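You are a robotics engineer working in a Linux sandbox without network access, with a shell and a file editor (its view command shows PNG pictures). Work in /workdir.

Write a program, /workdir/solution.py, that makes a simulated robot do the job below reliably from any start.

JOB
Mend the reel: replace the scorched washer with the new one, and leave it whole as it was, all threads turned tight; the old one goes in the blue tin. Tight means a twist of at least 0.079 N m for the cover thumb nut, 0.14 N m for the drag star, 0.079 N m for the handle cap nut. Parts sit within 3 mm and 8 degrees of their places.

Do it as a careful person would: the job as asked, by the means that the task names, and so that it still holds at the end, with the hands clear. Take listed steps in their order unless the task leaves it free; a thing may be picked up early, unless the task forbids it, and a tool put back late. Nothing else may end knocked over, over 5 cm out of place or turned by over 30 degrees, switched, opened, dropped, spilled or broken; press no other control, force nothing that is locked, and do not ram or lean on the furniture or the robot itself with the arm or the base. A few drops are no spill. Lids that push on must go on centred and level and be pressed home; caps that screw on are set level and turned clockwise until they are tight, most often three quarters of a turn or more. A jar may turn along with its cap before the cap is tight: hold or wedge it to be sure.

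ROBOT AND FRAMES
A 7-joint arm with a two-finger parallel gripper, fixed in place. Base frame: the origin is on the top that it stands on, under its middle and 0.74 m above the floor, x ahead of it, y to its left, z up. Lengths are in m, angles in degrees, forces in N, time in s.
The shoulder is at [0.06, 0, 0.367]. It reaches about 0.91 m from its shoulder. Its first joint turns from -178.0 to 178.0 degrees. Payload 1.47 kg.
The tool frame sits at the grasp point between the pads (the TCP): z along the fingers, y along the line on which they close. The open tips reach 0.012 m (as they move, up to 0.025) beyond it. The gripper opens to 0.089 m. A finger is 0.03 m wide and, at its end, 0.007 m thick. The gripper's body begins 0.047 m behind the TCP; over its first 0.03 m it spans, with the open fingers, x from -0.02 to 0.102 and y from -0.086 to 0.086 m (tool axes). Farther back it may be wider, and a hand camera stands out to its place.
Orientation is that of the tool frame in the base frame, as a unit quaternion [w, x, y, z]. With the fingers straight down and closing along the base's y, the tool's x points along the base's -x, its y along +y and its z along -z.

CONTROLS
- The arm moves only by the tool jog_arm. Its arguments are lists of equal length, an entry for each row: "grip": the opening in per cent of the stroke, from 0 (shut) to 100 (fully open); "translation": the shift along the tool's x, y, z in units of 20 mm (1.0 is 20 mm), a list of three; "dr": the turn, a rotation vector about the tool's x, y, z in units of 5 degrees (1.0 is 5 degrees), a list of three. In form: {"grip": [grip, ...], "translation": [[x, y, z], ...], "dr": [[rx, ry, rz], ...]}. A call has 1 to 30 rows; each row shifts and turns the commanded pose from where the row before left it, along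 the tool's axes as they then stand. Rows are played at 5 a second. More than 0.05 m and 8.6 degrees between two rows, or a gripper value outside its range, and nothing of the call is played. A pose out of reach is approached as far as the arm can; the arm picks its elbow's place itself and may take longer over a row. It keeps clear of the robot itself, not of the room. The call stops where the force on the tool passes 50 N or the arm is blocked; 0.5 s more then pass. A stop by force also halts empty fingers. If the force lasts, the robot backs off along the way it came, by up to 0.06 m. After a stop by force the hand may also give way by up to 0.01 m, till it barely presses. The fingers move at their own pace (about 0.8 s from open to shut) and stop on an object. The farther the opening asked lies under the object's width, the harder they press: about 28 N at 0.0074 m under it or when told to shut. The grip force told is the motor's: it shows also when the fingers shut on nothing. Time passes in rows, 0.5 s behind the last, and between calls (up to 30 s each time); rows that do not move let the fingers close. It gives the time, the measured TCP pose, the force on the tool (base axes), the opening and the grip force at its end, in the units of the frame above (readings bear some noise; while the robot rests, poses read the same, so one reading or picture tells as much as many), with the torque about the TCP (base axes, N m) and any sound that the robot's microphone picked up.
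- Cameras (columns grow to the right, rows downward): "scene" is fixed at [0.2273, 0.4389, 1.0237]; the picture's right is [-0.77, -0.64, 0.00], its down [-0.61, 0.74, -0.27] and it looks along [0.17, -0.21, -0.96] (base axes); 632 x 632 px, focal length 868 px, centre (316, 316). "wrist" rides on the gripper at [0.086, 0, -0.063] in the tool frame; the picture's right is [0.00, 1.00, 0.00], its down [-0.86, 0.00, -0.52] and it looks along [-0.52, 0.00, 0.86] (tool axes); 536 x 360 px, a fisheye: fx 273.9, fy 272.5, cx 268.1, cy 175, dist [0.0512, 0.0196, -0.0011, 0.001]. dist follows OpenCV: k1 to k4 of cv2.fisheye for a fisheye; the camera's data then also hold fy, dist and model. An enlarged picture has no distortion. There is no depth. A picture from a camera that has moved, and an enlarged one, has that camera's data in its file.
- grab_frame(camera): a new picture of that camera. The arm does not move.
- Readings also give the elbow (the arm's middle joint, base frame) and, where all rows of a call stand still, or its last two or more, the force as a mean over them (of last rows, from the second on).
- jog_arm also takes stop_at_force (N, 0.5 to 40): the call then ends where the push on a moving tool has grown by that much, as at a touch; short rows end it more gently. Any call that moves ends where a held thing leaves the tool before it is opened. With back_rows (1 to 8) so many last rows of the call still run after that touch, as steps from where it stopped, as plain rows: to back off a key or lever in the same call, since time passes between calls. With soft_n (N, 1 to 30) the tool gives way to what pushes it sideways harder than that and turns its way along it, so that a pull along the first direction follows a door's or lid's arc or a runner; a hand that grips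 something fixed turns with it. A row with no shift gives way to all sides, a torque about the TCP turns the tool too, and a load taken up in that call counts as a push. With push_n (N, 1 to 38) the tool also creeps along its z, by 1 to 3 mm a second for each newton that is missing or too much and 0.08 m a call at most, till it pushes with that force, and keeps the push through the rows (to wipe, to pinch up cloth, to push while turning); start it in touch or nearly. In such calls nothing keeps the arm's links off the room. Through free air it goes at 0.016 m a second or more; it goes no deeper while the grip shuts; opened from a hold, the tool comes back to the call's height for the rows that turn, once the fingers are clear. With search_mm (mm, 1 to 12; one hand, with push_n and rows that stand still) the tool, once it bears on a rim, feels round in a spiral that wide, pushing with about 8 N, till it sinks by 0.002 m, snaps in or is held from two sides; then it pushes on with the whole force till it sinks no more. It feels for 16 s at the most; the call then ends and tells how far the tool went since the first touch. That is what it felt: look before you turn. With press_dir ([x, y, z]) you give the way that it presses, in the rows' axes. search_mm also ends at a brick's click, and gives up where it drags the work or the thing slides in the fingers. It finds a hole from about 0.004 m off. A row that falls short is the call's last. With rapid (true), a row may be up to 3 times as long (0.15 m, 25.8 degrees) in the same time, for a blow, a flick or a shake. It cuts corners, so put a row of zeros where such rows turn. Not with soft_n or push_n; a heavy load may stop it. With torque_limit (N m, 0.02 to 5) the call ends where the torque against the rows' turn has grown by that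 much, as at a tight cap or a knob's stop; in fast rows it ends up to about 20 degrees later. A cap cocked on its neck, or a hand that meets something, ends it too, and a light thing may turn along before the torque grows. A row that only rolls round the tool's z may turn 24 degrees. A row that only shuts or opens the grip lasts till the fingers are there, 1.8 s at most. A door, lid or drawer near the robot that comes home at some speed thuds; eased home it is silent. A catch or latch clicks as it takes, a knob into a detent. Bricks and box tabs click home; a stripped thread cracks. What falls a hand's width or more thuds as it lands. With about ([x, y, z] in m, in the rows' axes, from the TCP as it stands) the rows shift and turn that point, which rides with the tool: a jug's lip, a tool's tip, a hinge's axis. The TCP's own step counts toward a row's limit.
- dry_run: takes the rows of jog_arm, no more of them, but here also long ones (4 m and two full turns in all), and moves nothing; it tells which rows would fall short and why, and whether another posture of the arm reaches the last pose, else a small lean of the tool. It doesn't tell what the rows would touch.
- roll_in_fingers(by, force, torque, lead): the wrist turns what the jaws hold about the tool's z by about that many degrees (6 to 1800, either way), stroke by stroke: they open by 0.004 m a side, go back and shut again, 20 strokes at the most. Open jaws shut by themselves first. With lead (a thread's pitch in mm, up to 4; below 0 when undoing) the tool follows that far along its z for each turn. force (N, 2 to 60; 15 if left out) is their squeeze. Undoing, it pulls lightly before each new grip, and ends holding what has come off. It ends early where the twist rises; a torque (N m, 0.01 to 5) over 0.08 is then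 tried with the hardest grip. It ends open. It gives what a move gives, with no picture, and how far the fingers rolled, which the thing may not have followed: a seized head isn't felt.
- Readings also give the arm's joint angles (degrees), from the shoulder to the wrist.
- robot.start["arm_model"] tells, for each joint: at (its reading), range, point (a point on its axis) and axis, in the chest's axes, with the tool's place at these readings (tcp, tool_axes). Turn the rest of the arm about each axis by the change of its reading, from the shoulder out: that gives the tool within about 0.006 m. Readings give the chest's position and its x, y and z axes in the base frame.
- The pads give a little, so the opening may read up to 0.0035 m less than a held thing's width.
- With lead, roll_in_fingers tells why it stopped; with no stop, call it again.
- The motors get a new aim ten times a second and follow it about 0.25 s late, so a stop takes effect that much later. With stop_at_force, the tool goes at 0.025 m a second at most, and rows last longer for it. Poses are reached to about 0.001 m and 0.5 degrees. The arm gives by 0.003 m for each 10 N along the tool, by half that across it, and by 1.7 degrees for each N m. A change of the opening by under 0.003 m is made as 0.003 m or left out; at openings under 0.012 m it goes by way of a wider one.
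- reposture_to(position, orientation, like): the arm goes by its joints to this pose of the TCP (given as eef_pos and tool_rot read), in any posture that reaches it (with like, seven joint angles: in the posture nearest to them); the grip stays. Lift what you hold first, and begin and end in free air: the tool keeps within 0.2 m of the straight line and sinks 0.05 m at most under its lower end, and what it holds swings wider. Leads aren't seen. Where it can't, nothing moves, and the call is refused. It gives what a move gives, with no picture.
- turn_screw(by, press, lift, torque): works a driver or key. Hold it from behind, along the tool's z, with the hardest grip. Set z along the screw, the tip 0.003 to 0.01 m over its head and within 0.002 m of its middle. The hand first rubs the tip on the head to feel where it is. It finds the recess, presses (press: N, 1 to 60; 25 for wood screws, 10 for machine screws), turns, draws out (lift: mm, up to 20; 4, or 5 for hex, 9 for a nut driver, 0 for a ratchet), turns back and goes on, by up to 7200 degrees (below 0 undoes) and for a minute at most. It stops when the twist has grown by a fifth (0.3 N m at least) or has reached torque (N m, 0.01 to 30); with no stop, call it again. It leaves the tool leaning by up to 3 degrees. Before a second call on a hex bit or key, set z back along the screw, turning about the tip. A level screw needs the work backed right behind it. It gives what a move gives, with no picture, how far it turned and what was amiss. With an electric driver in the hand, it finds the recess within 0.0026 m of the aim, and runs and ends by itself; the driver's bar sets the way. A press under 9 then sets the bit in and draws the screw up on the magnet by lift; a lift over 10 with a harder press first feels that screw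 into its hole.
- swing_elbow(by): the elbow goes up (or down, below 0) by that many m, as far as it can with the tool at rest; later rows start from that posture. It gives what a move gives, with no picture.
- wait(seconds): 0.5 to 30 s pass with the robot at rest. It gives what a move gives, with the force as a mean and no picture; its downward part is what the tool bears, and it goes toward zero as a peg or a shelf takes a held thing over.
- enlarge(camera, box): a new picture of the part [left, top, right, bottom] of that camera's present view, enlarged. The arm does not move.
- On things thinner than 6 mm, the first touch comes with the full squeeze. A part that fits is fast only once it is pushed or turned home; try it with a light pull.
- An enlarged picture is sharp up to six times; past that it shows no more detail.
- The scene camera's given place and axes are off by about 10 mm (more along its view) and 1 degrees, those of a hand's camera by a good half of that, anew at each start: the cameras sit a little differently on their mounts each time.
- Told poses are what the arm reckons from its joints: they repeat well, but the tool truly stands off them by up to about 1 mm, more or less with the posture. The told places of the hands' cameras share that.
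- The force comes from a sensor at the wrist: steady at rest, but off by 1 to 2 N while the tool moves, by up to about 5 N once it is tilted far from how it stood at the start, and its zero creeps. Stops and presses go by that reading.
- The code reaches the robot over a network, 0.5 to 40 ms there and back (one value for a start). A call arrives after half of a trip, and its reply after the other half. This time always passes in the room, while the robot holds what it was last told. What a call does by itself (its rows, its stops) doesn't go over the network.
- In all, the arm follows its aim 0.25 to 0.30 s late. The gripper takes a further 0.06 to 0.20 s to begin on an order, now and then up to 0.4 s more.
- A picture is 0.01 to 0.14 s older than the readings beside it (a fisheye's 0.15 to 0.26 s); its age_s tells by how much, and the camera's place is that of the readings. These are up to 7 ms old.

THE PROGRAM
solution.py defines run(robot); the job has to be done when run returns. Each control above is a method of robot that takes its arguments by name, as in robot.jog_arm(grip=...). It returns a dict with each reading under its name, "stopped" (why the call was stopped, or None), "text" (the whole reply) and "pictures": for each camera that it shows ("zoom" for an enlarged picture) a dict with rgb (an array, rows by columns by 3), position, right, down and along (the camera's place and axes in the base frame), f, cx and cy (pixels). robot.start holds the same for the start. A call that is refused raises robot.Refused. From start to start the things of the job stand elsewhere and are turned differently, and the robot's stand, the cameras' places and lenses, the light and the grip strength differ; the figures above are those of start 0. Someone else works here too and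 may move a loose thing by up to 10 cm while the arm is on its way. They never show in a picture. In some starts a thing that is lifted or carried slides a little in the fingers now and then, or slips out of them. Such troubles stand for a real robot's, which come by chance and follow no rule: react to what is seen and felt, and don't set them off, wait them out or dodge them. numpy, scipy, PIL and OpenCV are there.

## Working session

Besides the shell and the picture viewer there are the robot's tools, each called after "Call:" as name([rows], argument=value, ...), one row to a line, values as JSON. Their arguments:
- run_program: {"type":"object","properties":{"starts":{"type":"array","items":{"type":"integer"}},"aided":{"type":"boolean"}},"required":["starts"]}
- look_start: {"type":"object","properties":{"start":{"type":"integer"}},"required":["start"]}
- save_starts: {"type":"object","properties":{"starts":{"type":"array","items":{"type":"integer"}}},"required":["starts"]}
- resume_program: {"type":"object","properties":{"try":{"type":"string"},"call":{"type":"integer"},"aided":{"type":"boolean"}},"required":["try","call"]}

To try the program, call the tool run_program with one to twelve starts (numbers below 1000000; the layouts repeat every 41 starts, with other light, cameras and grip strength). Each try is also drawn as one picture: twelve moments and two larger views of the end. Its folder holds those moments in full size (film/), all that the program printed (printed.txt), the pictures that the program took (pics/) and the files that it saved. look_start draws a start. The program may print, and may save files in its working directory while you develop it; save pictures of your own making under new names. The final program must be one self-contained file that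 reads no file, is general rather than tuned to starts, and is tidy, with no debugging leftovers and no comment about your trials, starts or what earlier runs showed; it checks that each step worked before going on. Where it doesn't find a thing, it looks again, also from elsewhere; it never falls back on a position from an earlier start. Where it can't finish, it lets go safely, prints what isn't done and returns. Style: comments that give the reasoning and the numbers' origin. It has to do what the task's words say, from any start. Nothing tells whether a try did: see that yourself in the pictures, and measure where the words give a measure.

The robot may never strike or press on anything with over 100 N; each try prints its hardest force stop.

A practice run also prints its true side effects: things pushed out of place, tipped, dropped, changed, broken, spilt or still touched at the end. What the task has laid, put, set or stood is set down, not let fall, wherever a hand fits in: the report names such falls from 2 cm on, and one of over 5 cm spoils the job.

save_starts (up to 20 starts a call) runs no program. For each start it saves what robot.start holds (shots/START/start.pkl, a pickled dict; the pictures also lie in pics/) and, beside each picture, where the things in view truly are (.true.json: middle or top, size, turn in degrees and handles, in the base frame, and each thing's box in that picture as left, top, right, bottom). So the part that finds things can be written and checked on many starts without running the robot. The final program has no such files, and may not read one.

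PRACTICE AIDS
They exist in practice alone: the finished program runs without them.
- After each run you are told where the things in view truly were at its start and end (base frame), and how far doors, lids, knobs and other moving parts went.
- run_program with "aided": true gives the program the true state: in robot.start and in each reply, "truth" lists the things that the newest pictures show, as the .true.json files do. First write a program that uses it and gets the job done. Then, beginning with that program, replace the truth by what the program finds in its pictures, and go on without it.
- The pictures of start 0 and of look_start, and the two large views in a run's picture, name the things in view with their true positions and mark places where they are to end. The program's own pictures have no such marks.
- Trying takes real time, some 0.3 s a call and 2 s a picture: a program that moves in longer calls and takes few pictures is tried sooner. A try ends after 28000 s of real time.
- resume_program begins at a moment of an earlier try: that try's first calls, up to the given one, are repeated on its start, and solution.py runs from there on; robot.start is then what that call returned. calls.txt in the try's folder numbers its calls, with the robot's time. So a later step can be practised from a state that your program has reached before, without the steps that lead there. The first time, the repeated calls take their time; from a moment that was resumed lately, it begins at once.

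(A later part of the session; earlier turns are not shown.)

```bash
cd /workdir && cat dev/parts/20_see* dev/parts/30_shapes*
```

```text
# ----------------------------------------------------------------------------------------------
# Seeing: known shapes are matched to the edges in a picture
# ----------------------------------------------------------------------------------------------

class View:
    """A picture and its camera. mount is the camera's error: shift and turn in its own axes."""

    def __init__(self, picture, mount=np.zeros(6)):
        self.picture = picture
        self.told = np.array([picture["right"], picture["down"], picture["along"]], float)
        self.focal = np.array([picture["f"], picture.get("fy", picture["f"])], float)
        self.centre = np.array([picture["cx"], picture["cy"]], float) - 0.5
        self.bend = picture["dist"] if picture.get("model") == "fisheye" else None
        rgb = np.asarray(picture["rgb"], np.float32)
        self.size = np.array(rgb.shape[1::-1])
        # The logarithm makes an edge count the same in light and shade; the 25 keeps grain down.
        self.image = cv2.GaussianBlur(np.log(rgb + 25), (0, 0), 0.8)
        self.open = np.ones(rgb.shape[:2], np.uint8)
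        self.remount(mount)

    def remount(self, mount):
        self.eye = np.array(self.picture["position"], float) + self.told.T @ mount[:3]
        self.axes = Rotation.from_rotvec(mount[3:]).as_matrix().T @ self.told

    def pixels(self, points):
        local = (points - self.eye) @ self.axes.T
        side, depth = local[..., :2], local[..., 2:]
        if self.bend is None:
            flat = side / np.maximum(depth, 1e-6)
        else:
            off = np.maximum(np.linalg.norm(side, axis=-1, keepdims=True), 1e-9)
            angle = np.arctan2(off, depth)
            flat = side / off * angle * np.polyval([*self.bend[::-1], 1], angle ** 2)
        return flat * self.focal + self.centre

    def shows(self, points, margin=3):
        pixels = self.pixels(points)
        column, row = np.moveaxis(np.clip(pixels, 0, self.size - 1).astype(int), -1, 0)
        return ((pixels > margin) & (pixels < self.size - 1 - margin)).all(-1) & (self.open[row, column] > 0)

    def ignore(self, blocks):
        """Leaves out what these known things cover, and 2 mm more, lest they be taken for something else."""
        for corners in blocks:
            if ((corners - self.eye) @ self.axes[2]).min() > 0.01:
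                hull = cv2.convexHull(np.clip(self.pixels(corners), -3000, 3000).astype(np.int32))
                cv2.fillConvexPoly(self.open, hull, 0)
                cv2.polylines(self.open, [hull], True, 0, 1 + int(0.004 / self.grain(corners[0])))

    def grain(self, point):
        """The size of a pixel at that place."""
        return np.linalg.norm(point - self.eye) / self.focal[0]

    def sample(self, points, blur=0.0):
        image = cv2.GaussianBlur(self.image, (0, 0), blur) if blur > 0.5 else self.image
        pixels = np.clip(self.pixels(points), -9, 9999).astype(np.float32)
        return cv2.remap(image, pixels[..., 0], pixels[..., 1], cv2.INTER_LINEAR,
                         borderMode=cv2.BORDER_REPLICATE)


def disc(radius, x=0.0, y=0.0):
    angle = np.linspace(0, 2 * np.pi, 96, endpoint=False)
    return np.c_[x + radius * np.cos(angle), y + radius * np.sin(angle)]


class Shape:
    """Edges to look for, and convex blocks that may hide them; given in mm.

    A line on a curved surface has a normal, and is an edge only where the sight grazes it."""

    def __init__(self):
        self.points, self.tangents, self.normals = (np.zeros((0, 3)) for _ in range(3))
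        self.blocks = []

    def add(self, points, tangents, normals):
        self.points, self.tangents = np.r_[self.points, points], np.r_[self.tangents, tangents]
        self.normals = np.r_[self.normals, normals]
        return self

    def edge(self, outline, z, count=48, closed=True):
        line = np.array([*outline, outline[0]] if closed else outline, float) / 1000
        way = np.r_[0, np.cumsum(np.linalg.norm(np.diff(line, axis=0), axis=1))]
        marks = (np.arange(count) + 0.5) * way[-1] / count
        here, ahead = (np.c_[np.interp(m, way, line[:, 0]), np.interp(m, way, line[:, 1]),
                             np.full(count, z / 1000)] for m in (marks, marks + 1e-6))
        return self.add(here, unit(ahead - here), 0 * here)

    def block(self, outline, low, high):
        corners = np.array(outline, float)[::4 if len(outline) > 50 else 1] / 1000
        self.blocks.append(np.r_[np.c_[corners, np.full(len(corners), low / 1000)],
                                 np.c_[corners, np.full(len(corners), high / 1000)]])
        return self

    def turned(self, profile, spacing, x=0.0, smooth=False):
        """A convex turned body, from the radius and height of each corner of its profile."""
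        out = np.c_[disc(1)[::3], np.zeros(32)]
        corners = [(out * radius + [x, 0, z]) / 1000 for radius, z in profile]
        for radius, z in profile[-1:] if smooth else profile:
            self.edge(disc(radius, x), z, int(2 * np.pi * radius / spacing))
        for low, high in zip(corners, corners[1:]):
            count, along = int(1000 * np.linalg.norm(high[0] - low[0]) / spacing), unit(high - low)
            for share in (np.arange(count) + 0.5) / max(count, 1):
                self.add(low + share * (high - low), along, np.cross(along, np.cross(out, [0, 0, 1])))
        self.blocks.append(np.concatenate(corners))
        return self

    def __add__(self, other):
        both = Shape().add(self.points, self.tangents, self.normals).add(other.points, other.tangents, other.normals)
        both.blocks = self.blocks + other.blocks
        return both

    def at(self, pose):
        """The shape put at pose: x, y, z in m, then yaw and perhaps pitch and roll in degrees."""
        rot = attitude(pose)
        put = Shape().add(self.points @ rot.T + pose[:3], self.tangents @ rot.T, self.normals @ rot.T)
        put.blocks = [corners @ rot.T + pose[:3] for corners in self.blocks]
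        return put

    def seen(self, view, others=()):
        return view.shows(self.points) & self.faces(view.eye, others)

    def faces(self, eye, others=()):
        """Which edge points have no block between them and the eye."""
        sight = eye - self.points
        # A turned body has a line every 11 degrees, so one is always within 0.1 of grazing.
        free = np.abs((self.normals * unit(sight)).sum(1)) < 0.1
        for corners in [*self.blocks, *others]:
            faces = planes(corners.tobytes())
            # Blocks count as 0.2 mm smaller all round, so that they don't hide their own edges.
            outside = self.points @ faces[:, :3].T + faces[:, 3] + 0.0002
            nearing = sight @ faces[:, :3].T
            crossing = -outside / np.where(np.abs(nearing) < 1e-12, 1e-12, nearing)
            enters = np.where(nearing < 0, crossing, 0).max(1)
            leaves = np.where(nearing >= 0, crossing, 1).min(1)
            free &= enters >= leaves
        return free


@lru_cache(maxsize=1000)
def planes(corners):
    """The faces of a block, as outward normal and offset. Its corners come as bytes, to be cached."""
    return np.unique(ConvexHull(np.frombuffer(corners).reshape(-1, 3)).equations.round(7), axis=0)


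def depth_in(corners, points):
    faces = planes(corners.tobytes())
    return -(points @ faces[:, :3].T + faces[:, 3]).max(1)


def attitude(pose):
    return Rotation.from_euler("ZYX", np.r_[pose[3:], 0, 0][:3], degrees=True).as_matrix()


def tilt_of(pose):
    return np.degrees(np.arccos(np.clip(attitude(pose)[2, 2], -1, 1)))


def unit(vectors):
    return vectors / np.linalg.norm(vectors, axis=-1, keepdims=True)


def edge_directions(view, middle, z, half, cell):
    """The picture laid flat at height z, as edge strength (0 to 1) times exp(2i * direction)."""
    steps = np.arange(-half, half + 1) * cell
    ground = np.stack([*np.meshgrid(middle[0] + steps, middle[1] + steps), np.full((len(steps),) * 2, z)], -1)
    flat = view.sample(ground, blur=0.5 * cell / view.grain(np.r_[middle[:2], z]))
    flat = cv2.GaussianBlur(flat, (0, 0), 0.7)
    dx, dy = cv2.Sobel(flat, cv2.CV_32F, 1, 0) / 8, cv2.Sobel(flat, cv2.CV_32F, 0, 1) / 8
    xx, yy, xy = (dx * dx).sum(2), (dy * dy).sum(2), (dx * dy).sum(2)
    # A step of about 8 % in brightness counts as half an edge; wood grain stays well below that.
    return (xx - yy + 2j * xy) / (xx + yy + 0.04 ** 2) * view.shows(ground)


def search(view, shape, pose, reach, cell, turns=(0,), others=(), keep=1):
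    """Tries the shape all over the square of that reach round pose, at each of the turns.

    Returns the best places as (score, pose); 1 would be a strong edge along every line. The
    picture is laid flat at each of the shape's heights, so perspective doesn't blur the match."""
    shifts = int(np.ceil(reach / cell))
    half = shifts + int(np.linalg.norm(shape.points[:, :2], axis=1).max() / cell) + 2
    size = next_fast_len(2 * half + 1)
    heights = np.unique(shape.points[:, 2].round(4))
    spectra = [fft2(edge_directions(view, pose, pose[2] + z, half, cell), (size, size)) for z in heights]
    window = np.arange(half - shifts, half + shifts + 1)
    best = np.full((len(window),) * 2, -1.0)
    best_turn = np.zeros_like(best)
    for turn in turns:
        put = shape.at(pose + [0, 0, 0, turn])
        seen = put.seen(view, others) | ~view.shows(put.points)
        cells = np.round((put.points[:, :2] - pose[:2]) / cell).astype(int) % size
        normals = -(put.tangents[:, 0] + 1j * put.tangents[:, 1]) ** 2
        total = np.zeros((size, size), np.complex64)
        for z, spectrum in zip(heights, spectra):
            chosen = seen & (shape.points[:, 2].round(4) == z)
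            stencil = np.zeros((size, size), np.complex64)
            np.add.at(stencil, (cells[chosen, 1], cells[chosen, 0]), normals[chosen])
            total += spectrum * np.conj(fft2(stencil))
        score = ifft2(total).real[np.ix_(window, window)] / max(seen.sum(), 1)
        best_turn[score > best] = turn
        best = np.maximum(best, score)
    found, apart = [], max(3, (half - shifts) // 2)
    for _ in range(keep):
        row, column = np.unravel_index(np.argmax(best), best.shape)
        shift = [(column - shifts) * cell, (row - shifts) * cell, 0, best_turn[row, column]]
        found.append((float(best[row, column]), pose + shift))
        best[max(0, row - apart):row + apart + 1, max(0, column - apart):column + apart + 1] = -1
    return found


def search_lies(view, shape, poses, middle, reach, cell):
    """Like search, for a shape that may lie any way: tries each of the poses, which are near middle.

    Returns each one's best score, and the place on middle's level where it has that. The shape is
    cast onto that level along the lines of sight, which holds for some 50 mm round."""
    def cast(points):
        return (view.eye + (points - view.eye) * (middle[2] - view.eye[2]) / (points[:, 2:] - view.eye[2]) - middle)[:, :2]

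    puts = [shape.at(pose) for pose in poses]
    shifts, size = int(np.ceil(reach / cell)), int(max(np.abs(cast(put.points)).max() for put in puts) / cell) + 1
    edges = edge_directions(view, middle, middle[2], shifts + size, cell)
    edges, scores, places = np.dstack([edges.real, edges.imag]).astype(np.float32), [], []
    for pose, put in zip(poses, puts):
        seen = shape.faces((view.eye - pose[:3]) @ attitude(pose))
        here = cast(put.points[seen])
        x, y = unit(cast(put.points[seen] + 1e-4 * put.tangents[seen]) - here).T
        column, row = np.round(here / cell).astype(int).T + size
        stencil = np.zeros((2 * size + 1, 2 * size + 1, 2), np.float32)
        np.add.at(stencil, (row, column), np.c_[y * y - x * x, -2 * x * y])
        _, score, _, place = cv2.minMaxLoc(cv2.matchTemplate(edges, stencil, cv2.TM_CCORR) / seen.sum())
        scores.append(score)
        places.append(middle + np.r_[(np.array(place) - shifts) * cell, 0])
    return np.array(scores), np.array(places)


def meeting(eyes, points):
    """Where the lines of sight through these points come nearest to each other."""
    across = [np.eye(3) - np.outer(way, way) for way in unit(points - eyes)]
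    return np.linalg.solve(sum(across), sum(plane @ eye for plane, eye in zip(across, eyes)))


def trace(view, put, width, others=()):
    """Looks across each visible edge point, width to either side, for the sharpest step.

    Returns the points' numbers, the way across, where the step lies, and how clear it is (0 to 1)."""
    index = np.flatnonzero(put.seen(view, others))
    points = put.points[index]
    across = unit(np.cross(points - view.eye, put.tangents[index]))
    if not len(index):
        return index, across, points, np.zeros(0)
    spacing = 0.5 * view.grain(points.mean(0))
    count = int(np.ceil(width / spacing)) + 2
    offsets = np.arange(-count, count + 1) * spacing
    colours = view.sample(points[:, None] + offsets[None, :, None] * across[:, None])
    slope = np.linalg.norm(colours[:, 2:] - colours[:, :-2], axis=2)
    peaks = (slope[:, 1:-1] >= slope[:, :-2]) & (slope[:, 1:-1] >= slope[:, 2:])
    # Of several steps, a near one is preferred unless the far one is much stronger.
    rank = peaks * np.sqrt(slope[:, 1:-1]) * np.exp(-0.7 * (offsets[2:-2] / width) ** 2)
    rows, top = np.arange(len(index)), np.argmax(rank, 1) + 1
    before, peak, after = (slope[rows, top + k] for k in (-1, 0, 1))
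    fine = np.clip(0.5 * (before - after) / np.minimum(before - 2 * peak + after, -1e-9), -1, 1)
    found = points + (offsets[top + 1] + fine * spacing)[:, None] * across
    return index, across, found, peaks.any(1) * peak ** 2 / (peak ** 2 + 0.03 ** 2)


def refine(views, shape, pose, free=(0, 1, 3), width=0.001, others=()):
    """Pulls the shape onto the edges. Returns its pose and the share of its lines that fit."""
    pose, free = np.array(pose, float), list(free)
    finest = max(0.00025, 1.2 * views[0].grain(shape.at(pose).points.mean(0)))
    for span in (width, width, 0.6 * width, finest, finest):
        span, put = max(span, finest), shape.at(pose)
        traces = [trace(view, put, span, others) for view in views]
        index, across, found, clear = (np.concatenate(part) for part in zip(*traces))
        if len(index) < 8:
            return pose, 0.0
        miss = ((found - put.points[index]) * across).sum(1)
        lever = put.points[index] - pose[:3]
        axes = np.c_[[0, 0, 1], about_z(pose[3])[:, 1], attitude(pose)[:, 0]]
        effect = np.c_[across, np.radians(np.cross(lever, across) @ axes)][:, free]
        change = np.zeros(len(free))
        for _ in range(6):
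            weight = clear / (1 + ((miss - effect @ change) / (0.35 * span)) ** 2) ** 2
            # The small extra term leaves alone what the edges don't tell, such as a round part's turn.
            change = np.linalg.solve(effect.T * weight @ effect + 1e-8 * np.eye(len(free)), effect.T * weight @ miss)
        pose[free] += change
    return pose, float(np.mean(clear * (np.abs(miss - effect @ change) < 0.7 * finest)))
# ----------------------------------------------------------------------------------------------
# The things, in mm, each from the middle of its foot
# ----------------------------------------------------------------------------------------------

def box(x0, x1, half):
    return [(x0, -half), (x1, -half), (x1, half), (x0, half)]


def nut_shape():
    """Thumb nuts and cap nut alike: a knurled drum under a flat, smooth top."""
    return (Shape().edge(disc(6.05), 12.8).edge(disc(8.35), 10.5, 24)
            .block(disc(8.2), 1, 10.5).block(disc(6.05), 10.5, 12.8))


def star_shape(heights=(9.3,)):
    arm = np.array([(9.5, -4.7), (25.8, -3.3), (27.3, -2.3), (27.9, 0), (27.3, 2.3), (25.8, 3.3), (9.5, 4.7)])
    star = Shape().edge(disc(4.9), 10, 24)
    for turn in range(0, 360, 60):
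        outline = arm @ about_z(turn)[:2, :2].T
        star.block(outline, 3, 9.3)
        for z in heights:
            star.edge(outline, z, 24, closed=False)
    return star


def handle_shape():
    """From its square hole: the counterweight lies at x = -27, the knob at x = 58."""
    handle = Shape().edge(disc(7, -27), 22.1, 32).edge(disc(8.5, -27), 20.3, 32).edge(box(-3.05, 3.05, 3.05), 6, 16)
    for side in (-1, 1):
        handle.edge([(-18, 8 * side), (44, 7.4 * side)], 6, 40, closed=False)
    return handle.block(disc(8.5, -27), 6, 21).block(disc(11.5, 58), 10, 42).block(box(-30, 62, 7.4), 0, 6)


def cover_shape():
    cover = Shape().edge(disc(53.85), 20, 144).edge(disc(10.1), 37.1, 24).edge(disc(11.4), 35.3, 24)
    return cover.block(disc(53.85), 0, 20).block(disc(11.3), 22, 36)


def cover_holes():
    return Shape().edge(disc(8, 27), 22, 32).edge(disc(3.45, -22, -36), 22, 20).edge(disc(3.45, -22, 36), 22, 20)


def tin_shape():
    corner = disc(8)[:25] + [42, 32]
    rim = np.concatenate([corner, (corner * [-1, 1])[::-1], -corner, (corner * [1, -1])[::-1]])
    return Shape().edge(rim, 22, 120)


def crank_shape():
    """The handle as it is seen from any side."""
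    crank = Shape().turned([(8.35, 7), (8.35, 19.6), (6.6, 22.1)], 1.2, -27, smooth=True)
    crank.turned([(8.6, 11.5), (11.2, 25), (11.2, 31), (8.6, 41.3)], 1.2, 58, smooth=True)
    for side, z in product((-1, 1), (0, 6.3)):
        crank.edge([(-30, 7.8 * side), (60, 7.1 * side)], z, 50, closed=False)
    return crank.block([(-35, -7.8), (65, -7.05), (65, 7.05), (-35, 7.8)], 0, 6.3)


NUT, STAR, HANDLE, COVER, TIN = nut_shape(), star_shape(), handle_shape(), cover_shape(), tin_shape()
SLEEVE = Shape().edge(disc(5.08), 24, 32).edge(disc(6.16), 24, 32).edge(disc(7.05), 23.1, 32).block(disc(7), 0, 23)
WASHER = Shape().edge(disc(17.95), 5.6, 72).edge(disc(17.95), 0.4, 72).edge(disc(4.95), 6, 16).block(disc(17.95), 0, 5.6)
OPEN_FRAME = Shape().edge(disc(49.15), 84.2, 96).edge(disc(53.6), 84, 96).edge(disc(20, 27), 93.5).block(disc(21, 27), 84, 93.5)
TIP = Shape().edge(disc(1.52), 0, 24).edge(disc(2.5), -1.4, 16)     # of the shaft or a stud, from its top

# A place where the jaws can take a part: its middle, the width there, and the hand's yaws in the part's axes.
Grip = namedtuple("Grip", "middle span yaws")


class Body:
    """A part in the round, for when it has fallen.

    rests: the tilts at which it lies on a flat top; leans: those to try for when it is propped up.
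    rights: the tilt from which it falls back upright. ends: 2 if either end may be up.
    period: after how many degrees about its own axis it looks the same, 0 if it is round."""

    def __init__(self, shape, grips, rests, leans, rights, ends=1, period=0):
        self.shape, self.grips, self.rests, self.rights, self.ends = shape, grips, rests, rights, ends
        self.corners, self.period = np.concatenate(shape.blocks), period
        self.middle = (self.corners.min(0) + self.corners.max(0)) / 2
        self.radius = np.linalg.norm(self.corners - self.middle, axis=1).max()
        turns = []
        for tilt in (*rests, *leans):
            if period == 360:
                turns += [(way, tilt, 0) for way in range(0, 360, 5)]
            else:
                ways = range(0, 360, 45 if period else 15) if tilt % 180 else (0,)
                turns += [(way, tilt, spin) for way in ways for spin in range(0, period or 1, 6)]
        # Each lie is a pose from a spot on the ground under the part's middle.
        self.lies = np.array([[*-turn.apply(self.middle)[:2], -turn.apply(self.corners)[:, 2].min(),
                               *turn.as_euler("ZYX", degrees=True)]
                              for turn in Rotation.from_euler("ZXZ", turns, degrees=True)])

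    def likeliest(self, scores):
        """The numbers of the best lies: for each tilt up to three, with axes over 25 degrees apart."""
        axes = []
        for index in np.argsort(-scores):
            axis = attitude(self.lies[index])[:, 2]
            alike = [other for other in axes if abs(other[2] - axis[2]) < 0.01]
            if len(alike) < 3 and all(other @ axis < 0.9 for other in alike):
                axes.append(axis)
                yield index


ALL_ROUND = range(0, 360, 15)
# A nut may stay on the cone under its top, at 129 degrees; the handle rests on knob and weight, at 82.
NUT_BODY = Body(Shape().turned([(7.2, 0), (8.1, 0.8), (8.2, 3.6), (8.35, 10.3), (6.05, 12.8)], 1).edge(disc(3.6), 0, 32),
                [Grip((0, 0, 6.5), 15.6, ALL_ROUND)], (0, 90, 180), (45, 108, 129), rights=35)
SLEEVE_BODY = Body(Shape().turned([(6.16, 0), (7.05, 0.9), (7.05, 23.1), (6.16, 24)], 1).edge(disc(5.08), 0, 32)
                   .edge(disc(5.08), 24, 32), [Grip((0, 0, 12), 13.5, ALL_ROUND)], (0, 90), (35, 62), rights=6, ends=2)
WASHER_BODY = Body(Shape().turned([(17.95, 0.4), (17.95, 5.6)], 1.5).edge(disc(4.95), 0, 20).edge(disc(4.95), 6, 20),
                   [Grip((0, 0, 3), 35.8, ALL_ROUND)], (0,), (20, 40, 62, 88), rights=50, ends=2)
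STAR_BODY = Body(star_shape((3.3, 9.3)).turned([(9.3, 0), (9.9, 0.8)], 1.5).block(disc(9.6), 0.8, 9.7).edge(disc(4.7), 0, 24),
                 [Grip((0, 0, 6.4), 55.8, range(30, 360, 60))], (0, 180), (24, 156, 75, 105), rights=77, period=60)
HANDLE_BODY = Body(crank_shape(), [Grip((12, 0, 3), 15, (0, 180)), Grip((58, 0, 27), 22.4, ALL_ROUND)],
                   (0, 82, -82), (), rights=8, period=360)
COVER_BODY = Body(Shape().turned([(53.85, 0), (53.85, 20), (52, 21.8)], 3).turned([(11.3, 22), (11.4, 35.3), (10.1, 37.1)], 2),
                  [Grip((0, 0, 31), 22, ALL_ROUND)], (0,), (12, 27, 43), rights=20)


def mm(x, y, z, turn=0.0):
    return np.array([x / 1000, y / 1000, z / 1000, turn])


def within(frame, pose):
    """A pose given in a frame, in the axes that the frame itself is given in."""
    return np.r_[frame[:3] + about_z(frame[3]) @ pose[:3], frame[3] + pose[3]]


def relative(frame, pose):
    return np.r_[about_z(-frame[3]) @ (pose[:3] - frame[:3]), wrap(pose[3] - frame[3])]


def whole_reel_outline():
    """The few large features by which the whole reel is told from afar."""
    reel = Shape().edge(disc(53.85), 104, 64).edge(disc(8), 158, 12).edge(disc(8, 27), 158, 12).edge(disc(11, 85), 178, 16)
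    for side in (-1, 1):
        reel.edge(disc(7, -22, 36 * side), 118, 12).edge([(36, 7.8 * side), (72, 7.4 * side)], 144, 14, closed=False)
    return reel


# The reel's frame: under the middle of its cover, at z = 0, with x towards the handle's knob.
# The board's frame is the same, as it was before the reel was touched.
BOARD = 0.018                                 # height of the board's top
BOARD_X, BOARD_Y = (-0.38, 0.38), (-0.19, 0.11)
PEG = 0.030                                   # height at which the new washer lies on its peg
TIN_FLOOR = 0.004
SHAFT, STUDS = mm(27, 0, 153), (mm(-22, -36, 115.1), mm(-22, 36, 115.1))     # their tips
PITCH = 0.001        # of all three threads
THREAD = 0.006       # how far a nut rises till it is off

BARE_REEL = (Shape().block(disc(55), 18, 86).block(box(-28, 28, 5) + np.array([0, 55]), 18, 70).block(disc(21, 27), 86, 94)
             .block(disc(4.5, 27), 94, 153).block(disc(3, -22, -36), 86, 116).block(disc(3, -22, 36), 86, 116))
CLEATS = sum((Shape().block(box(55, 66, 23), 18, 35).at(mm(0, 0, 0, turn)) for turn in range(0, 360, 90)), Shape())
PLANK = Shape().block(list(product(BOARD_X, BOARD_Y)) * np.array(1000), 0, 1000 * BOARD)
# The leaflet leans back behind the board, 265 mm up over 193 mm; it is taken in steps, from its foot.
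LEAFLET = Shape()
for back in range(0, 193, 8):
    LEAFLET.block(box(-400, 400, 4) + np.array([0, back + 4]), 0, 1.37 * (back + 8))


def on_board(spots, margin):
    x, y = spots[..., 0], spots[..., 1]
    return np.minimum(np.minimum(x - BOARD_X[0], BOARD_X[1] - x), np.minimum(y - BOARD_Y[0], BOARD_Y[1] - y)) > margin


class Thing:
    """shape: what is seen of it from above. bulk: a shape whose blocks enclose it.

    period: after how many degrees it looks the same, 0 if it is round.
    pose: where it was last seen, unless it is on the reel or in the hand."""

    def __init__(self, name, shape, bulk, period=0):
        self.name, self.shape, self.bulk, self.period = name, shape, bulk, period
        self.pose = None


class Part(Thing):
    """seat: its foot on the reel. post: the tip that it goes on over. span: its width in the grip.
    wide: the opening at which the fingers pass round it. tips: how far over its foot they take it.
    tight: the twist to turn it to, if it has a thread."""

    def __init__(self, name, shape, body, seat, post, span, wide, tips, period=0, tight=0.0):
        super().__init__(name, shape, body.shape, period)
        self.body, self.seat, self.post, self.tight = body, seat, post, tight
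        self.span, self.wide, self.tips = span / 1000, wide / 1000, tips / 1000
        self.rise = 0.0          # how far over its seat it sits, while it is on its post
        self.astray = False      # set until it is known to stand upright on the board again

    @property
    def on_post(self):
        return self.seat + [0, 0, self.rise, 0]


# ----------------------------------------------------------------------------------------------
# Keeping clear
# ----------------------------------------------------------------------------------------------

def skin(blocks):
    """Points all over the blocks' faces."""
    points = list(blocks)
    for corners in blocks:
        spacing = max(0.0035, np.ptp(corners, axis=0).max() / 14)
        lines = [np.linspace(low, high, int((high - low) / spacing) + 2) for low, high in zip(corners.min(0), corners.max(0))]
        grid = np.stack(np.meshgrid(*lines), -1).reshape(-1, 3)
        depth = depth_in(corners, grid)
        points.append(grid[(depth > -1e-6) & (depth < spacing / 2)])
    return np.concatenate(points)


@lru_cache(maxsize=100)
def hand_blocks(narrow, wide):
    """The hand, fingers down, from its TCP: first what the fingers sweep between two openings."""
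    hand, inner, outer, tip = Shape(), 500 * narrow, 500 * wide, -1000 * tip_reach(narrow)
    for thick, low, high in ((8, tip, tip + 7), (13, tip + 7, 15), (30, 15, 47)):
        for side in (-1, 1):
            hand.block([(x, side * y) for x in (-15, 15) for y in (inner, outer + thick)], low, high)
    # The body with the camera, the wrist, and the last joint but one, 76 mm off to any side.
    return (hand.block(box(-20, 102, 86), 47, 77).block(box(-50, 105, 86), 77, 110)
            .block(disc(50), 110, 205).block(disc(120), 205, 290).blocks)


@lru_cache(maxsize=100)
def hand_skin(narrow, wide):
    return skin(hand_blocks(narrow, wide))


class Terrain:
    """The heights of the blocks, each widened by margin, on a 1 mm grid round the robot."""

    SIZE = 2600

    def __init__(self, blocks, margin):
        self.tops = np.zeros((self.SIZE, self.SIZE), np.float32)
        for corners in sorted(blocks, key=lambda corners: corners[:, 2].max()):
            outline = 1000 * (corners[:, None, :2] + disc(margin)[::8]).reshape(-1, 2) + self.SIZE // 2
            cv2.fillConvexPoly(self.tops, cv2.convexHull(outline.round().astype(np.int32)), float(corners[:, 2].max()))

    def lowest(self, spots, cloud):
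        """For each spot, the lowest TCP height at which these points, given from the TCP, are clear."""
        at, off = ((1000 * points[:, :2]).round().astype(np.int32) @ np.int32([1, self.SIZE]) for points in (spots, cloud))
        cells = (at + self.SIZE // 2 * (1 + self.SIZE))[:, None] + off
        return (self.tops.take(cells, mode="clip") - cloud[:, 2].astype(np.float32)).max(1)
```

```bash
cd /workdir && cat dev/parts/40_job* dev/parts/50_find*
```

```text
# ----------------------------------------------------------------------------------------------
# The job
# ----------------------------------------------------------------------------------------------

SURVEY = 0.38        # TCP height for looking round, well over the leaflet (0.265)
PITCHES = (-62, 52)  # beyond these the wrist or the camera would be lower than the finger tips
LOOSE = 0.062        # no loose thing reaches higher; the tallest is the handle, 42 mm on the board


class Trouble(Exception):
    """A step did not work."""


class Job:
    def __init__(self, robot):
        self.robot, self.arm = robot, Arm(robot)
        self.lens = robot.start["pictures"]["wrist"]
        pos, rot = self.arm.measured()
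        self.lens_at = rot.T @ (np.array(self.lens["position"]) - pos)
        self.lens_axes = View(self.lens).told @ rot
        self.mount = np.zeros(6)
        self.reel = self.board = None
        self.held = self.hold = None     # the part in the fingers, and its pose from the TCP
        self.blocked = []                # blocks on places that turned out not to be free
        self.in_vain = []                # the hand's attitudes at which a fallen part was not got hold of
        self.searches = -1               # each search for a lost part looks from other sides than the last
        self.leaflet = 0.13              # how far to the reel's left the leaflet's foot is, at least

        # The twists are 1.7 times those asked for, as the wrist's reading wavers by 0.03 N m.
        self.cap = Part("handle cap nut", NUT, NUT_BODY, mm(27, 0, 144), SHAFT, 15.6, 22, 3, tight=0.135)
        self.handle = Part("handle", HANDLE, HANDLE_BODY, mm(27, 0, 138), SHAFT, 15, 23, 1, period=360)
        self.star = Part("drag star", STAR, STAR_BODY, mm(27, 0, 124), SHAFT, 50, 64, 3, period=60, tight=0.24)
        self.sleeve = Part("sleeve", SLEEVE, SLEEVE_BODY, mm(27, 0, 100), SHAFT, 13.5, 22, 11)
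        self.nuts = [Part("cover thumb nut", NUT, NUT_BODY, stud - mm(0, 0, 9.1), stud, 15.6, 24, 2.5, tight=0.135)
                     for stud in STUDS]
        self.cover = Part("cover", COVER + cover_holes(), COVER_BODY, mm(0, 0, 84), SHAFT, 22, 30, 25, period=360)
        self.old = Part("scorched washer", WASHER, WASHER_BODY, mm(27, 0, 94), SHAFT, 35.8, 42, 1)
        self.new = Part("new washer", WASHER, WASHER_BODY, mm(27, 0, 94), SHAFT, 35.8, 44, 1)
        self.tin = Thing("tin", TIN, Shape().block(box(-51, 51, 41), 0, 22), period=180)
        self.peg = Thing("peg", Shape(), Shape().block(disc(12), 0, 12).block(disc(5), 12, 30))
        self.stack = [self.cover, *self.nuts, self.sleeve, self.star, self.handle, self.cap]
        self.mounted = [self.old, *self.stack]
        self.things = [self.tin, self.peg, self.new, self.old, *self.stack]

    @property
    def facing(self):
        """The hand's usual yaw: the camera away from the knob, the fingers across the handle."""
        return self.reel[3] + 180

    # -- getting about -------------------------------------------------------------------------

    def must(self, stopped):
        """Makes sure that a move was played to its end and that what was held still is."""
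        part = self.held
        if part and ("left the tool" in (stopped or "") or self.arm.width < (0.003 if part.astray else part.span - 0.005)):
            part.pose = within(np.r_[self.arm.measured()[0], self.arm.yaw], self.hold)
            part.astray, self.held = True, None
            if part in self.mounted:
                self.mounted.remove(part)
            dropped(self, part)
            raise Trouble(f"the {part.name} slipped out of the fingers")
        if stopped:
            raise Trouble(f"the arm was stopped: {stopped}")

    def feel(self, goals, **options):
        """A move that may end at a touch or a twist; True if it did."""
        stopped = self.arm.follow(goals, **options)
        touched = bool(stopped) and "asked" in stopped
        self.must(None if touched else stopped)
        return touched

    def feel_to(self, z, force, step=0.001):
        return self.feel([(np.r_[self.arm.pos[:2], z], self.arm.yaw, self.arm.opening)], step=step, stop_at_force=force)

    def obstacles(self, without=None):
        """Blocks round what is known to stand on the board."""
        shapes = [CLEATS.at(self.board), BARE_REEL.at(self.reel)]
        shapes += [Shape().block(disc(28), 0, 10).at(within(self.reel, part.on_post)) if part is self.star
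                   else part.bulk.at(within(self.reel, part.on_post)) for part in self.mounted if part is not self.held]
        shapes += [thing.bulk.at(thing.pose) for thing in self.things if thing.pose is not None and thing is not without]
        return [corners for shape in shapes for corners in shape.blocks]

    def terrain(self, margin, without=None, more=()):
        leaflet = LEAFLET.at(within(self.board, np.array([0, self.leaflet, 0, 0])))
        return Terrain([*self.obstacles(without), *PLANK.at(self.board).blocks, *leaflet.blocks, *more], margin)

    def clear_height(self, spots, turns, opening):
        """The TCP height at which the hand and its load are clear at all these spots.

        turns are the hand's yaw, pitch and roll there, opening is what the fingers go to on the way."""
        blocks = hand_blocks(*sorted([self.arm.width, self.arm.width if self.held else opening]))
        cloud = skin(blocks + (self.held.bulk.at(self.hold).blocks if self.held else []))
        terrain, heights = self.terrain(0.012), []
        for spot, turn in zip(spots, turns):
            turned = cloud @ attitude(np.r_[spot, turn]).T
            heights += [terrain.lowest(spot[None], turned)[0], LOOSE - turned[:, 2].min()]
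        # A part may slide down in the fingers by about 5 mm.
        return max(heights) + (0.007 if self.held else 0.004)

    def tilt_to(self, tilt):
        """Tilts the hand where it is, having risen as far as that needs."""
        arm = self.arm
        turns = np.linspace([arm.yaw, *arm.tilt], [arm.yaw, *tilt], 12)
        above = np.r_[arm.pos[:2], max(arm.pos[2], self.clear_height([arm.pos] * 12, turns, arm.opening))]
        self.must(arm.move(above, step=0.015))
        arm.tilt = tuple(tilt)
        self.must(arm.move(above))

    def travel(self, pos, yaw, opening=None):
        """Up, across and down; no higher than needed, so that a part that slips doesn't fall far."""
        arm, pos = self.arm, np.array(pos[:3])
        opening = arm.opening if opening is None else opening
        needed = self.clear_height(np.linspace(arm.pos, pos, 60), np.linspace(arm.yaw, yaw, 60), opening)
        goals = []
        # The arm lags by a quarter of a second: two more rows at each corner keep it from being cut.
        if arm.pos[2] < needed - 0.001:
            goals += [(np.r_[arm.pos[:2], max(needed, pos[2]) if self.held else needed], arm.yaw, arm.opening)] * 3
        if pos[2] < needed - 0.001:
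            goals += [(np.r_[pos[:2], needed], yaw, opening)] * 3
        self.must(arm.follow(goals + [(pos, yaw, opening)], step=0.03))

    # -- looking ---------------------------------------------------------------------------------

    def settle(self):
        """The wrist camera's pictures are a quarter of a second old, so the arm has to be at rest."""
        time.sleep(0.5)

    def frame(self):
        self.settle()
        return View(self.arm.call("grab_frame", camera="wrist")["pictures"]["wrist"], self.mount)

    def zoom(self, point, radius):
        """An enlarged wrist picture of what lies within radius of the point."""
        self.settle()
        pos, rot = self.arm.measured()
        right, down, along = self.lens_axes @ rot.T
        whole = View({**self.lens, "position": pos + rot @ self.lens_at, "right": right, "down": down,
                      "along": along}, self.mount)
        # Enlarging by more than six shows nothing new: 45 px to either side of 536.
        half = int(np.clip(radius / whole.grain(point[:3]), 45, whole.size[1] // 2 - 1))
        x, y = np.clip(whole.pixels(point[:3]), half, whole.size - half).astype(int).tolist()
        reply = self.arm.call("enlarge", camera="wrist", box=[x - half, y - half, x + half, y + half])
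        return View(reply["pictures"]["zoom"], self.mount)

    def look(self, point, radius, height, slant=None, turn=0):
        """Takes the camera to that height over the point, or higher if the hand needs the room.

        It looks at that slant from the plumb line, or as nearly plumb as its field allows."""
        yaw = self.facing + turn
        rot = fingers_down(yaw)
        for height in np.arange(height, 0.45, 0.01):
            # The picture ends about 5 degrees beyond the plumb line.
            angle = slant or max(np.degrees(np.arctan(radius / height)) - 3, 7)
            eye = point[:3] + [0, 0, height] + rot[:, 0] * height * np.tan(np.radians(angle))
            pos = eye - rot @ (self.lens_at + self.lens_axes.T @ self.mount[:3])
            pos[:2] = PIVOT + (pos[:2] - PIVOT) * np.clip(radius_of(pos), NEAR, FAR - 0.04) / radius_of(pos)
            if pos[2] >= self.clear_height(pos[None], [yaw], self.arm.width):
                break
        self.travel(pos, yaw)
        return self.zoom(point, radius)

    # -- finding the reel ------------------------------------------------------------------------

    @staticmethod
    def reel_guesses(view):
        """Dark discs as large as the cover, each with its best fit of the whole reel, best first."""
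        rim, outline, guesses = Shape().edge(disc(53.85), 104, 96), whole_reel_outline(), []
        # The camera may be 12 mm nearer or farther than told, which changes the sizes seen.
        for z in (-0.012, 0, 0.012):
            for _, pose in search(view, rim, np.r_[PIVOT, z, 0], 0.7, 0.003, keep=6):
                inner, middle, outer = (np.exp(view.sample(Shape().edge(disc(r), 104).at(pose).points[None])).mean(2) - 25
                                        for r in (35, 45, 70))
                if np.median([inner, middle]) < 0.75 * np.percentile(outer, 70):
                    guesses += search(view, outline, pose, 0.006, 0.002, range(0, 360, 8))
        return sorted(guesses, key=lambda guess: -guess[0])

    def hover(self, xy):
        """Brings the camera high over a spot, on the side away from the robot."""
        yaw = np.degrees(np.arctan2(xy[1], xy[0] - PIVOT[0]))
        distance = np.clip(radius_of(xy), 0.3, 0.55)
        pos = np.r_[PIVOT, SURVEY] + about_z(yaw)[:, 0] * distance
        self.must(self.arm.reposture(pos, yaw))

    def find_reel(self):
        """Tries the likeliest places from above, then all round, till a close fit bears one out."""
        pictures = self.robot.start["pictures"].values()
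        guesses = sorted((g for picture in pictures for g in self.reel_guesses(View(picture))), key=lambda g: -g[0])
        spots = []
        for score, pose in guesses:
            if score > 0.4 and all(np.linalg.norm(pose[:2] - spot) > 0.15 for spot in spots):
                spots.append(pose[:2])
        spots += [PIVOT + 0.5 * about_z(yaw)[:2, 0] for yaw in (-90, -45, 0, 45, 90)]
        for spot in spots:
            self.hover(spot)
            for score, pose in self.reel_guesses(self.frame())[:1]:
                note(f"guess {score:.2f} {pose}")
                yaw = self.arm.yaw - 180 + wrap(pose[3] + 180 - self.arm.yaw)
                if score > 0.45 and self.calibrate(np.r_[pose[:2], 0, yaw]):
                    return
        raise Trouble("the reel was not found")

    def calibrate(self, guess):
        """Finds the reel and the wrist camera's mounting error together, from several sides."""
        self.reel, self.board, self.mount = guess, guess, np.zeros(6)
        shape, views, poses = self.reel_shape(), [], []
        for turn, slant in ((0, 18), (0, 38), (-45, 22), (80, 34), (140, 18)):
            view = self.look(within(guess, mm(10, 0, 110)), 0.088, 0.21, slant, turn)
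            # Each view by itself first: it sees the reel displaced by the camera's own error.
            around = poses[0] if poses else guess
            tries = [(around + [0, 0, z, 0], range(-12, 13, 3)) for z in np.arange(-0.02, 0.021, 0.005)] \
                if not poses else [(around, (-2, 0, 2))]
            _, pose = max((search(view, shape, p, 0.04, 0.001, turns)[0] for p, turns in tries), key=lambda r: r[0])
            pose, fit = refine([view], shape, pose, (0, 1, 2, 3), 0.002)
            note(f"calib view {_:.2f} {fit:.2f} {relative(guess, pose) * [1e3, 1e3, 1e3, 1]}")
            if fit < 0.3:
                return False
            views.append(view)
            poses.append(pose)

        def misses(unknown, seen):
            put, out = shape.at(np.r_[unknown[6:8], 0, unknown[8]]), []
            for view, (index, across, pixels, clear) in zip(views, seen):
                view.remount(unknown[:6])
                out.append(((view.pixels(put.points[index]) - pixels) * across).sum(1) * clear)
            return np.concatenate(out)

        unknown = np.r_[self.mount, poses[0][:2], poses[0][3]]
        for width in (0.0006, 0.0005, 0.0004):
            seen = []
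            for view, pose in zip(views, poses):
                index, across, found, clear = trace(view, shape.at(pose), width)
                pixels = view.pixels(found)
                seen.append((index, unit(view.pixels(found + across * 1e-4) - pixels), pixels, clear))
            for loss in ("linear", "soft_l1"):
                unknown = least_squares(misses, unknown, args=(seen,), loss=loss, f_scale=0.5,
                                        x_scale=[0.001] * 8 + [0.1]).x
            error = np.median(np.abs(misses(unknown, seen)))
            poses = [np.r_[unknown[6:8], 0, unknown[8]]] * len(views)
        note(f"mount {unknown[:3] * 1e3} {np.degrees(unknown[3:6])} reel {poses[0]} error {error:.2f}")
        if error > 0.8:
            return False
        self.mount, self.reel, self.board = unknown[:6], poses[0], poses[0]
        return True
    def reel_shape(self, without=None):
        """What can be seen of the reel as it now is. The star's turn and what lies deep are left out."""
        shape = Shape() if self.cover in self.mounted else Shape() + OPEN_FRAME
        for part in self.mounted:
            if part is self.star and part is not without:
                shape.block(disc(28, 27), 126, 134 + 1000 * part.rise)
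            elif part is not self.sleeve and part is not without:
                shape += part.shape.at(part.on_post)
        for post in (SHAFT, *STUDS):
            shape += TIP.at(post)
        return shape.block(disc(4, 27), 94, 138).block(disc(2.5, 27), 138, 151)

    def see_reel(self):
        """The reel sits loose in its cleats: it shifts by a few mm and turns while it is worked on."""
        shape = self.reel_shape()
        for turn in (0, 60, -45):
            view = self.look(within(self.reel, mm(5, 0, 110)), 0.07, 0.19, turn=turn)
            _, pose = search(view, shape, self.reel, 0.008, 0.0005, np.arange(-21, 21.1, 1.5))[0]
            pose, fit = refine([view], shape, pose)
            note(f"reel {_:.2f} {fit:.2f} {relative(self.reel, pose) * [1e3, 1e3, 1e3, 1]}")
            if fit > 0.35:
                self.reel = pose
                return True
        return False

    # -- finding the parts -----------------------------------------------------------------------

    @staticmethod
    def extent(shape, pose):
        """The middle of a shape's edges, and how far they reach from there."""
        points = shape.at(pose).points
        middle = (points.min(0) + points.max(0)) / 2
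        return middle, np.linalg.norm(points - middle, axis=1).max()

    @staticmethod
    def turns(period, step):
        """The turns at which to try a shape whose own is known to 12 degrees; a star's never is."""
        return (0,) if not period else np.arange(-30, 30, step) if period == 60 else np.arange(-12, 12.1, step)

    def pinpoint(self, shape, pose, period=0, reach=0.003, others=()):
        """A close look from straight above, where an error in height hardly counts."""
        middle, radius = self.extent(shape, pose)
        radius += reach + 0.003
        view = self.look(middle, radius, max(0.125, 3 * radius))
        _, found = search(view, shape, pose, reach, max(0.00015, radius / 150), self.turns(period, 1.5), others)[0]
        found, fit = refine([view], shape, found, (0, 1, 3) if period else (0, 1), 0.0006, others)
        note(f"  pinpoint {_:.2f} {fit:.2f} {relative(pose, found) * [1e3, 1e3, 1e3, 1]}")
        return found, fit, view

    def on_reel(self, part):
        """Where a part sits on its post, or None: its height from the side, the rest from above."""
        if not self.see_reel():
            return None
        seat, length = within(self.reel, part.seat), part.post[2] - part.seat[2]
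        others = self.reel_shape(part).at(self.reel).blocks
        middle, radius = self.extent(part.shape, seat)
        side = self.look(middle + [0, 0, length / 2], radius + 0.3 * length + 0.005, max(0.14, 2.5 * radius), 35)
        score, pose = max((search(side, part.shape, seat + [0, 0, rise, 0], 0.001, max(0.00025, radius / 80),
                                  self.turns(part.period, 3), others)[0] for rise in np.arange(0, length, 0.002)),
                          key=lambda found: found[0])
        pose, fit, above = self.pinpoint(part.shape, pose, part.period, others=others)
        pose, both = refine([above, side], part.shape, pose, (0, 1, 2, 3) if part.period else (0, 1, 2), 0.0008, others)
        note(f"  on reel {score:.2f} {both:.2f} {relative(seat, pose) * [1e3, 1e3, 1e3, 1]}")
        if min(fit, both) < 0.4 or np.linalg.norm(pose[:2] - seat[:2]) > 0.003:
            return None
        part.rise = max(0.0, pose[2] - seat[2])
        return pose

    def ground(self, pose):
        """The height of what a thing stands on there: the board, or else the table."""
        return BOARD if on_board(relative(self.board, pose), -0.003) else 0.0

    def seek(self, thing, around, reach, heights):
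        """Searches from several sides for a thing that stands at one of the heights."""
        _, radius = self.extent(thing.shape, around)
        turns = np.arange(0, thing.period or 1, 4)
        for turn, slant in ((0, 25), (75, 22), (-60, 22), (0, 42)):
            view = self.look(np.r_[around[:2], BOARD], reach + radius, 0.3, slant, turn)
            view.ignore(self.obstacles(thing))
            found = [guess for z in heights for guess in search(view, thing.shape, np.r_[around[:2], z, around[3]], reach,
                                                                max(0.0006, radius / 40), turns, keep=3)
                     if z in (PEG, self.ground(guess[1]))]
            for score, pose in sorted(found, key=lambda guess: -guess[0])[:3]:
                note(f"seek {thing.name} {score:.2f} {relative(self.board, pose)}")
                if score > 0.35 and radius_of(pose) < FAR + 0.03:
                    pose, fit, _ = self.pinpoint(thing.shape, pose, thing.period, 0.006)
                    if fit > 0.45:
                        return pose
        raise Trouble(f"the {thing.name} was not found")

    def locate(self, thing):
        """Looks where a thing was left, then round about: it may have been moved by 0.1 m."""
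        if thing is self.tin or not thing.astray:
            pose, fit, _ = self.pinpoint(thing.shape, thing.pose, thing.period, 0.006)
            if fit > 0.45:
                thing.pose = pose
                return
        if thing is self.tin:
            thing.pose = self.seek(thing, thing.pose, 0.13, (BOARD, 0))
        else:
            self.recover(thing)

    def survey_board(self):
        """The new washer and the tin stand between the reel and the robot."""
        if self.tin.pose is None:
            self.tin.pose = self.seek(self.tin, within(self.board, mm(220, -90, 0)), 0.17, (BOARD, 0))
        self.new.pose = self.seek(self.new, within(self.board, mm(170, -80, 0)), 0.13, (PEG, BOARD))
        self.peg.pose = self.new.pose * [1, 1, 0, 1] + [0, 0, BOARD, 0]
```

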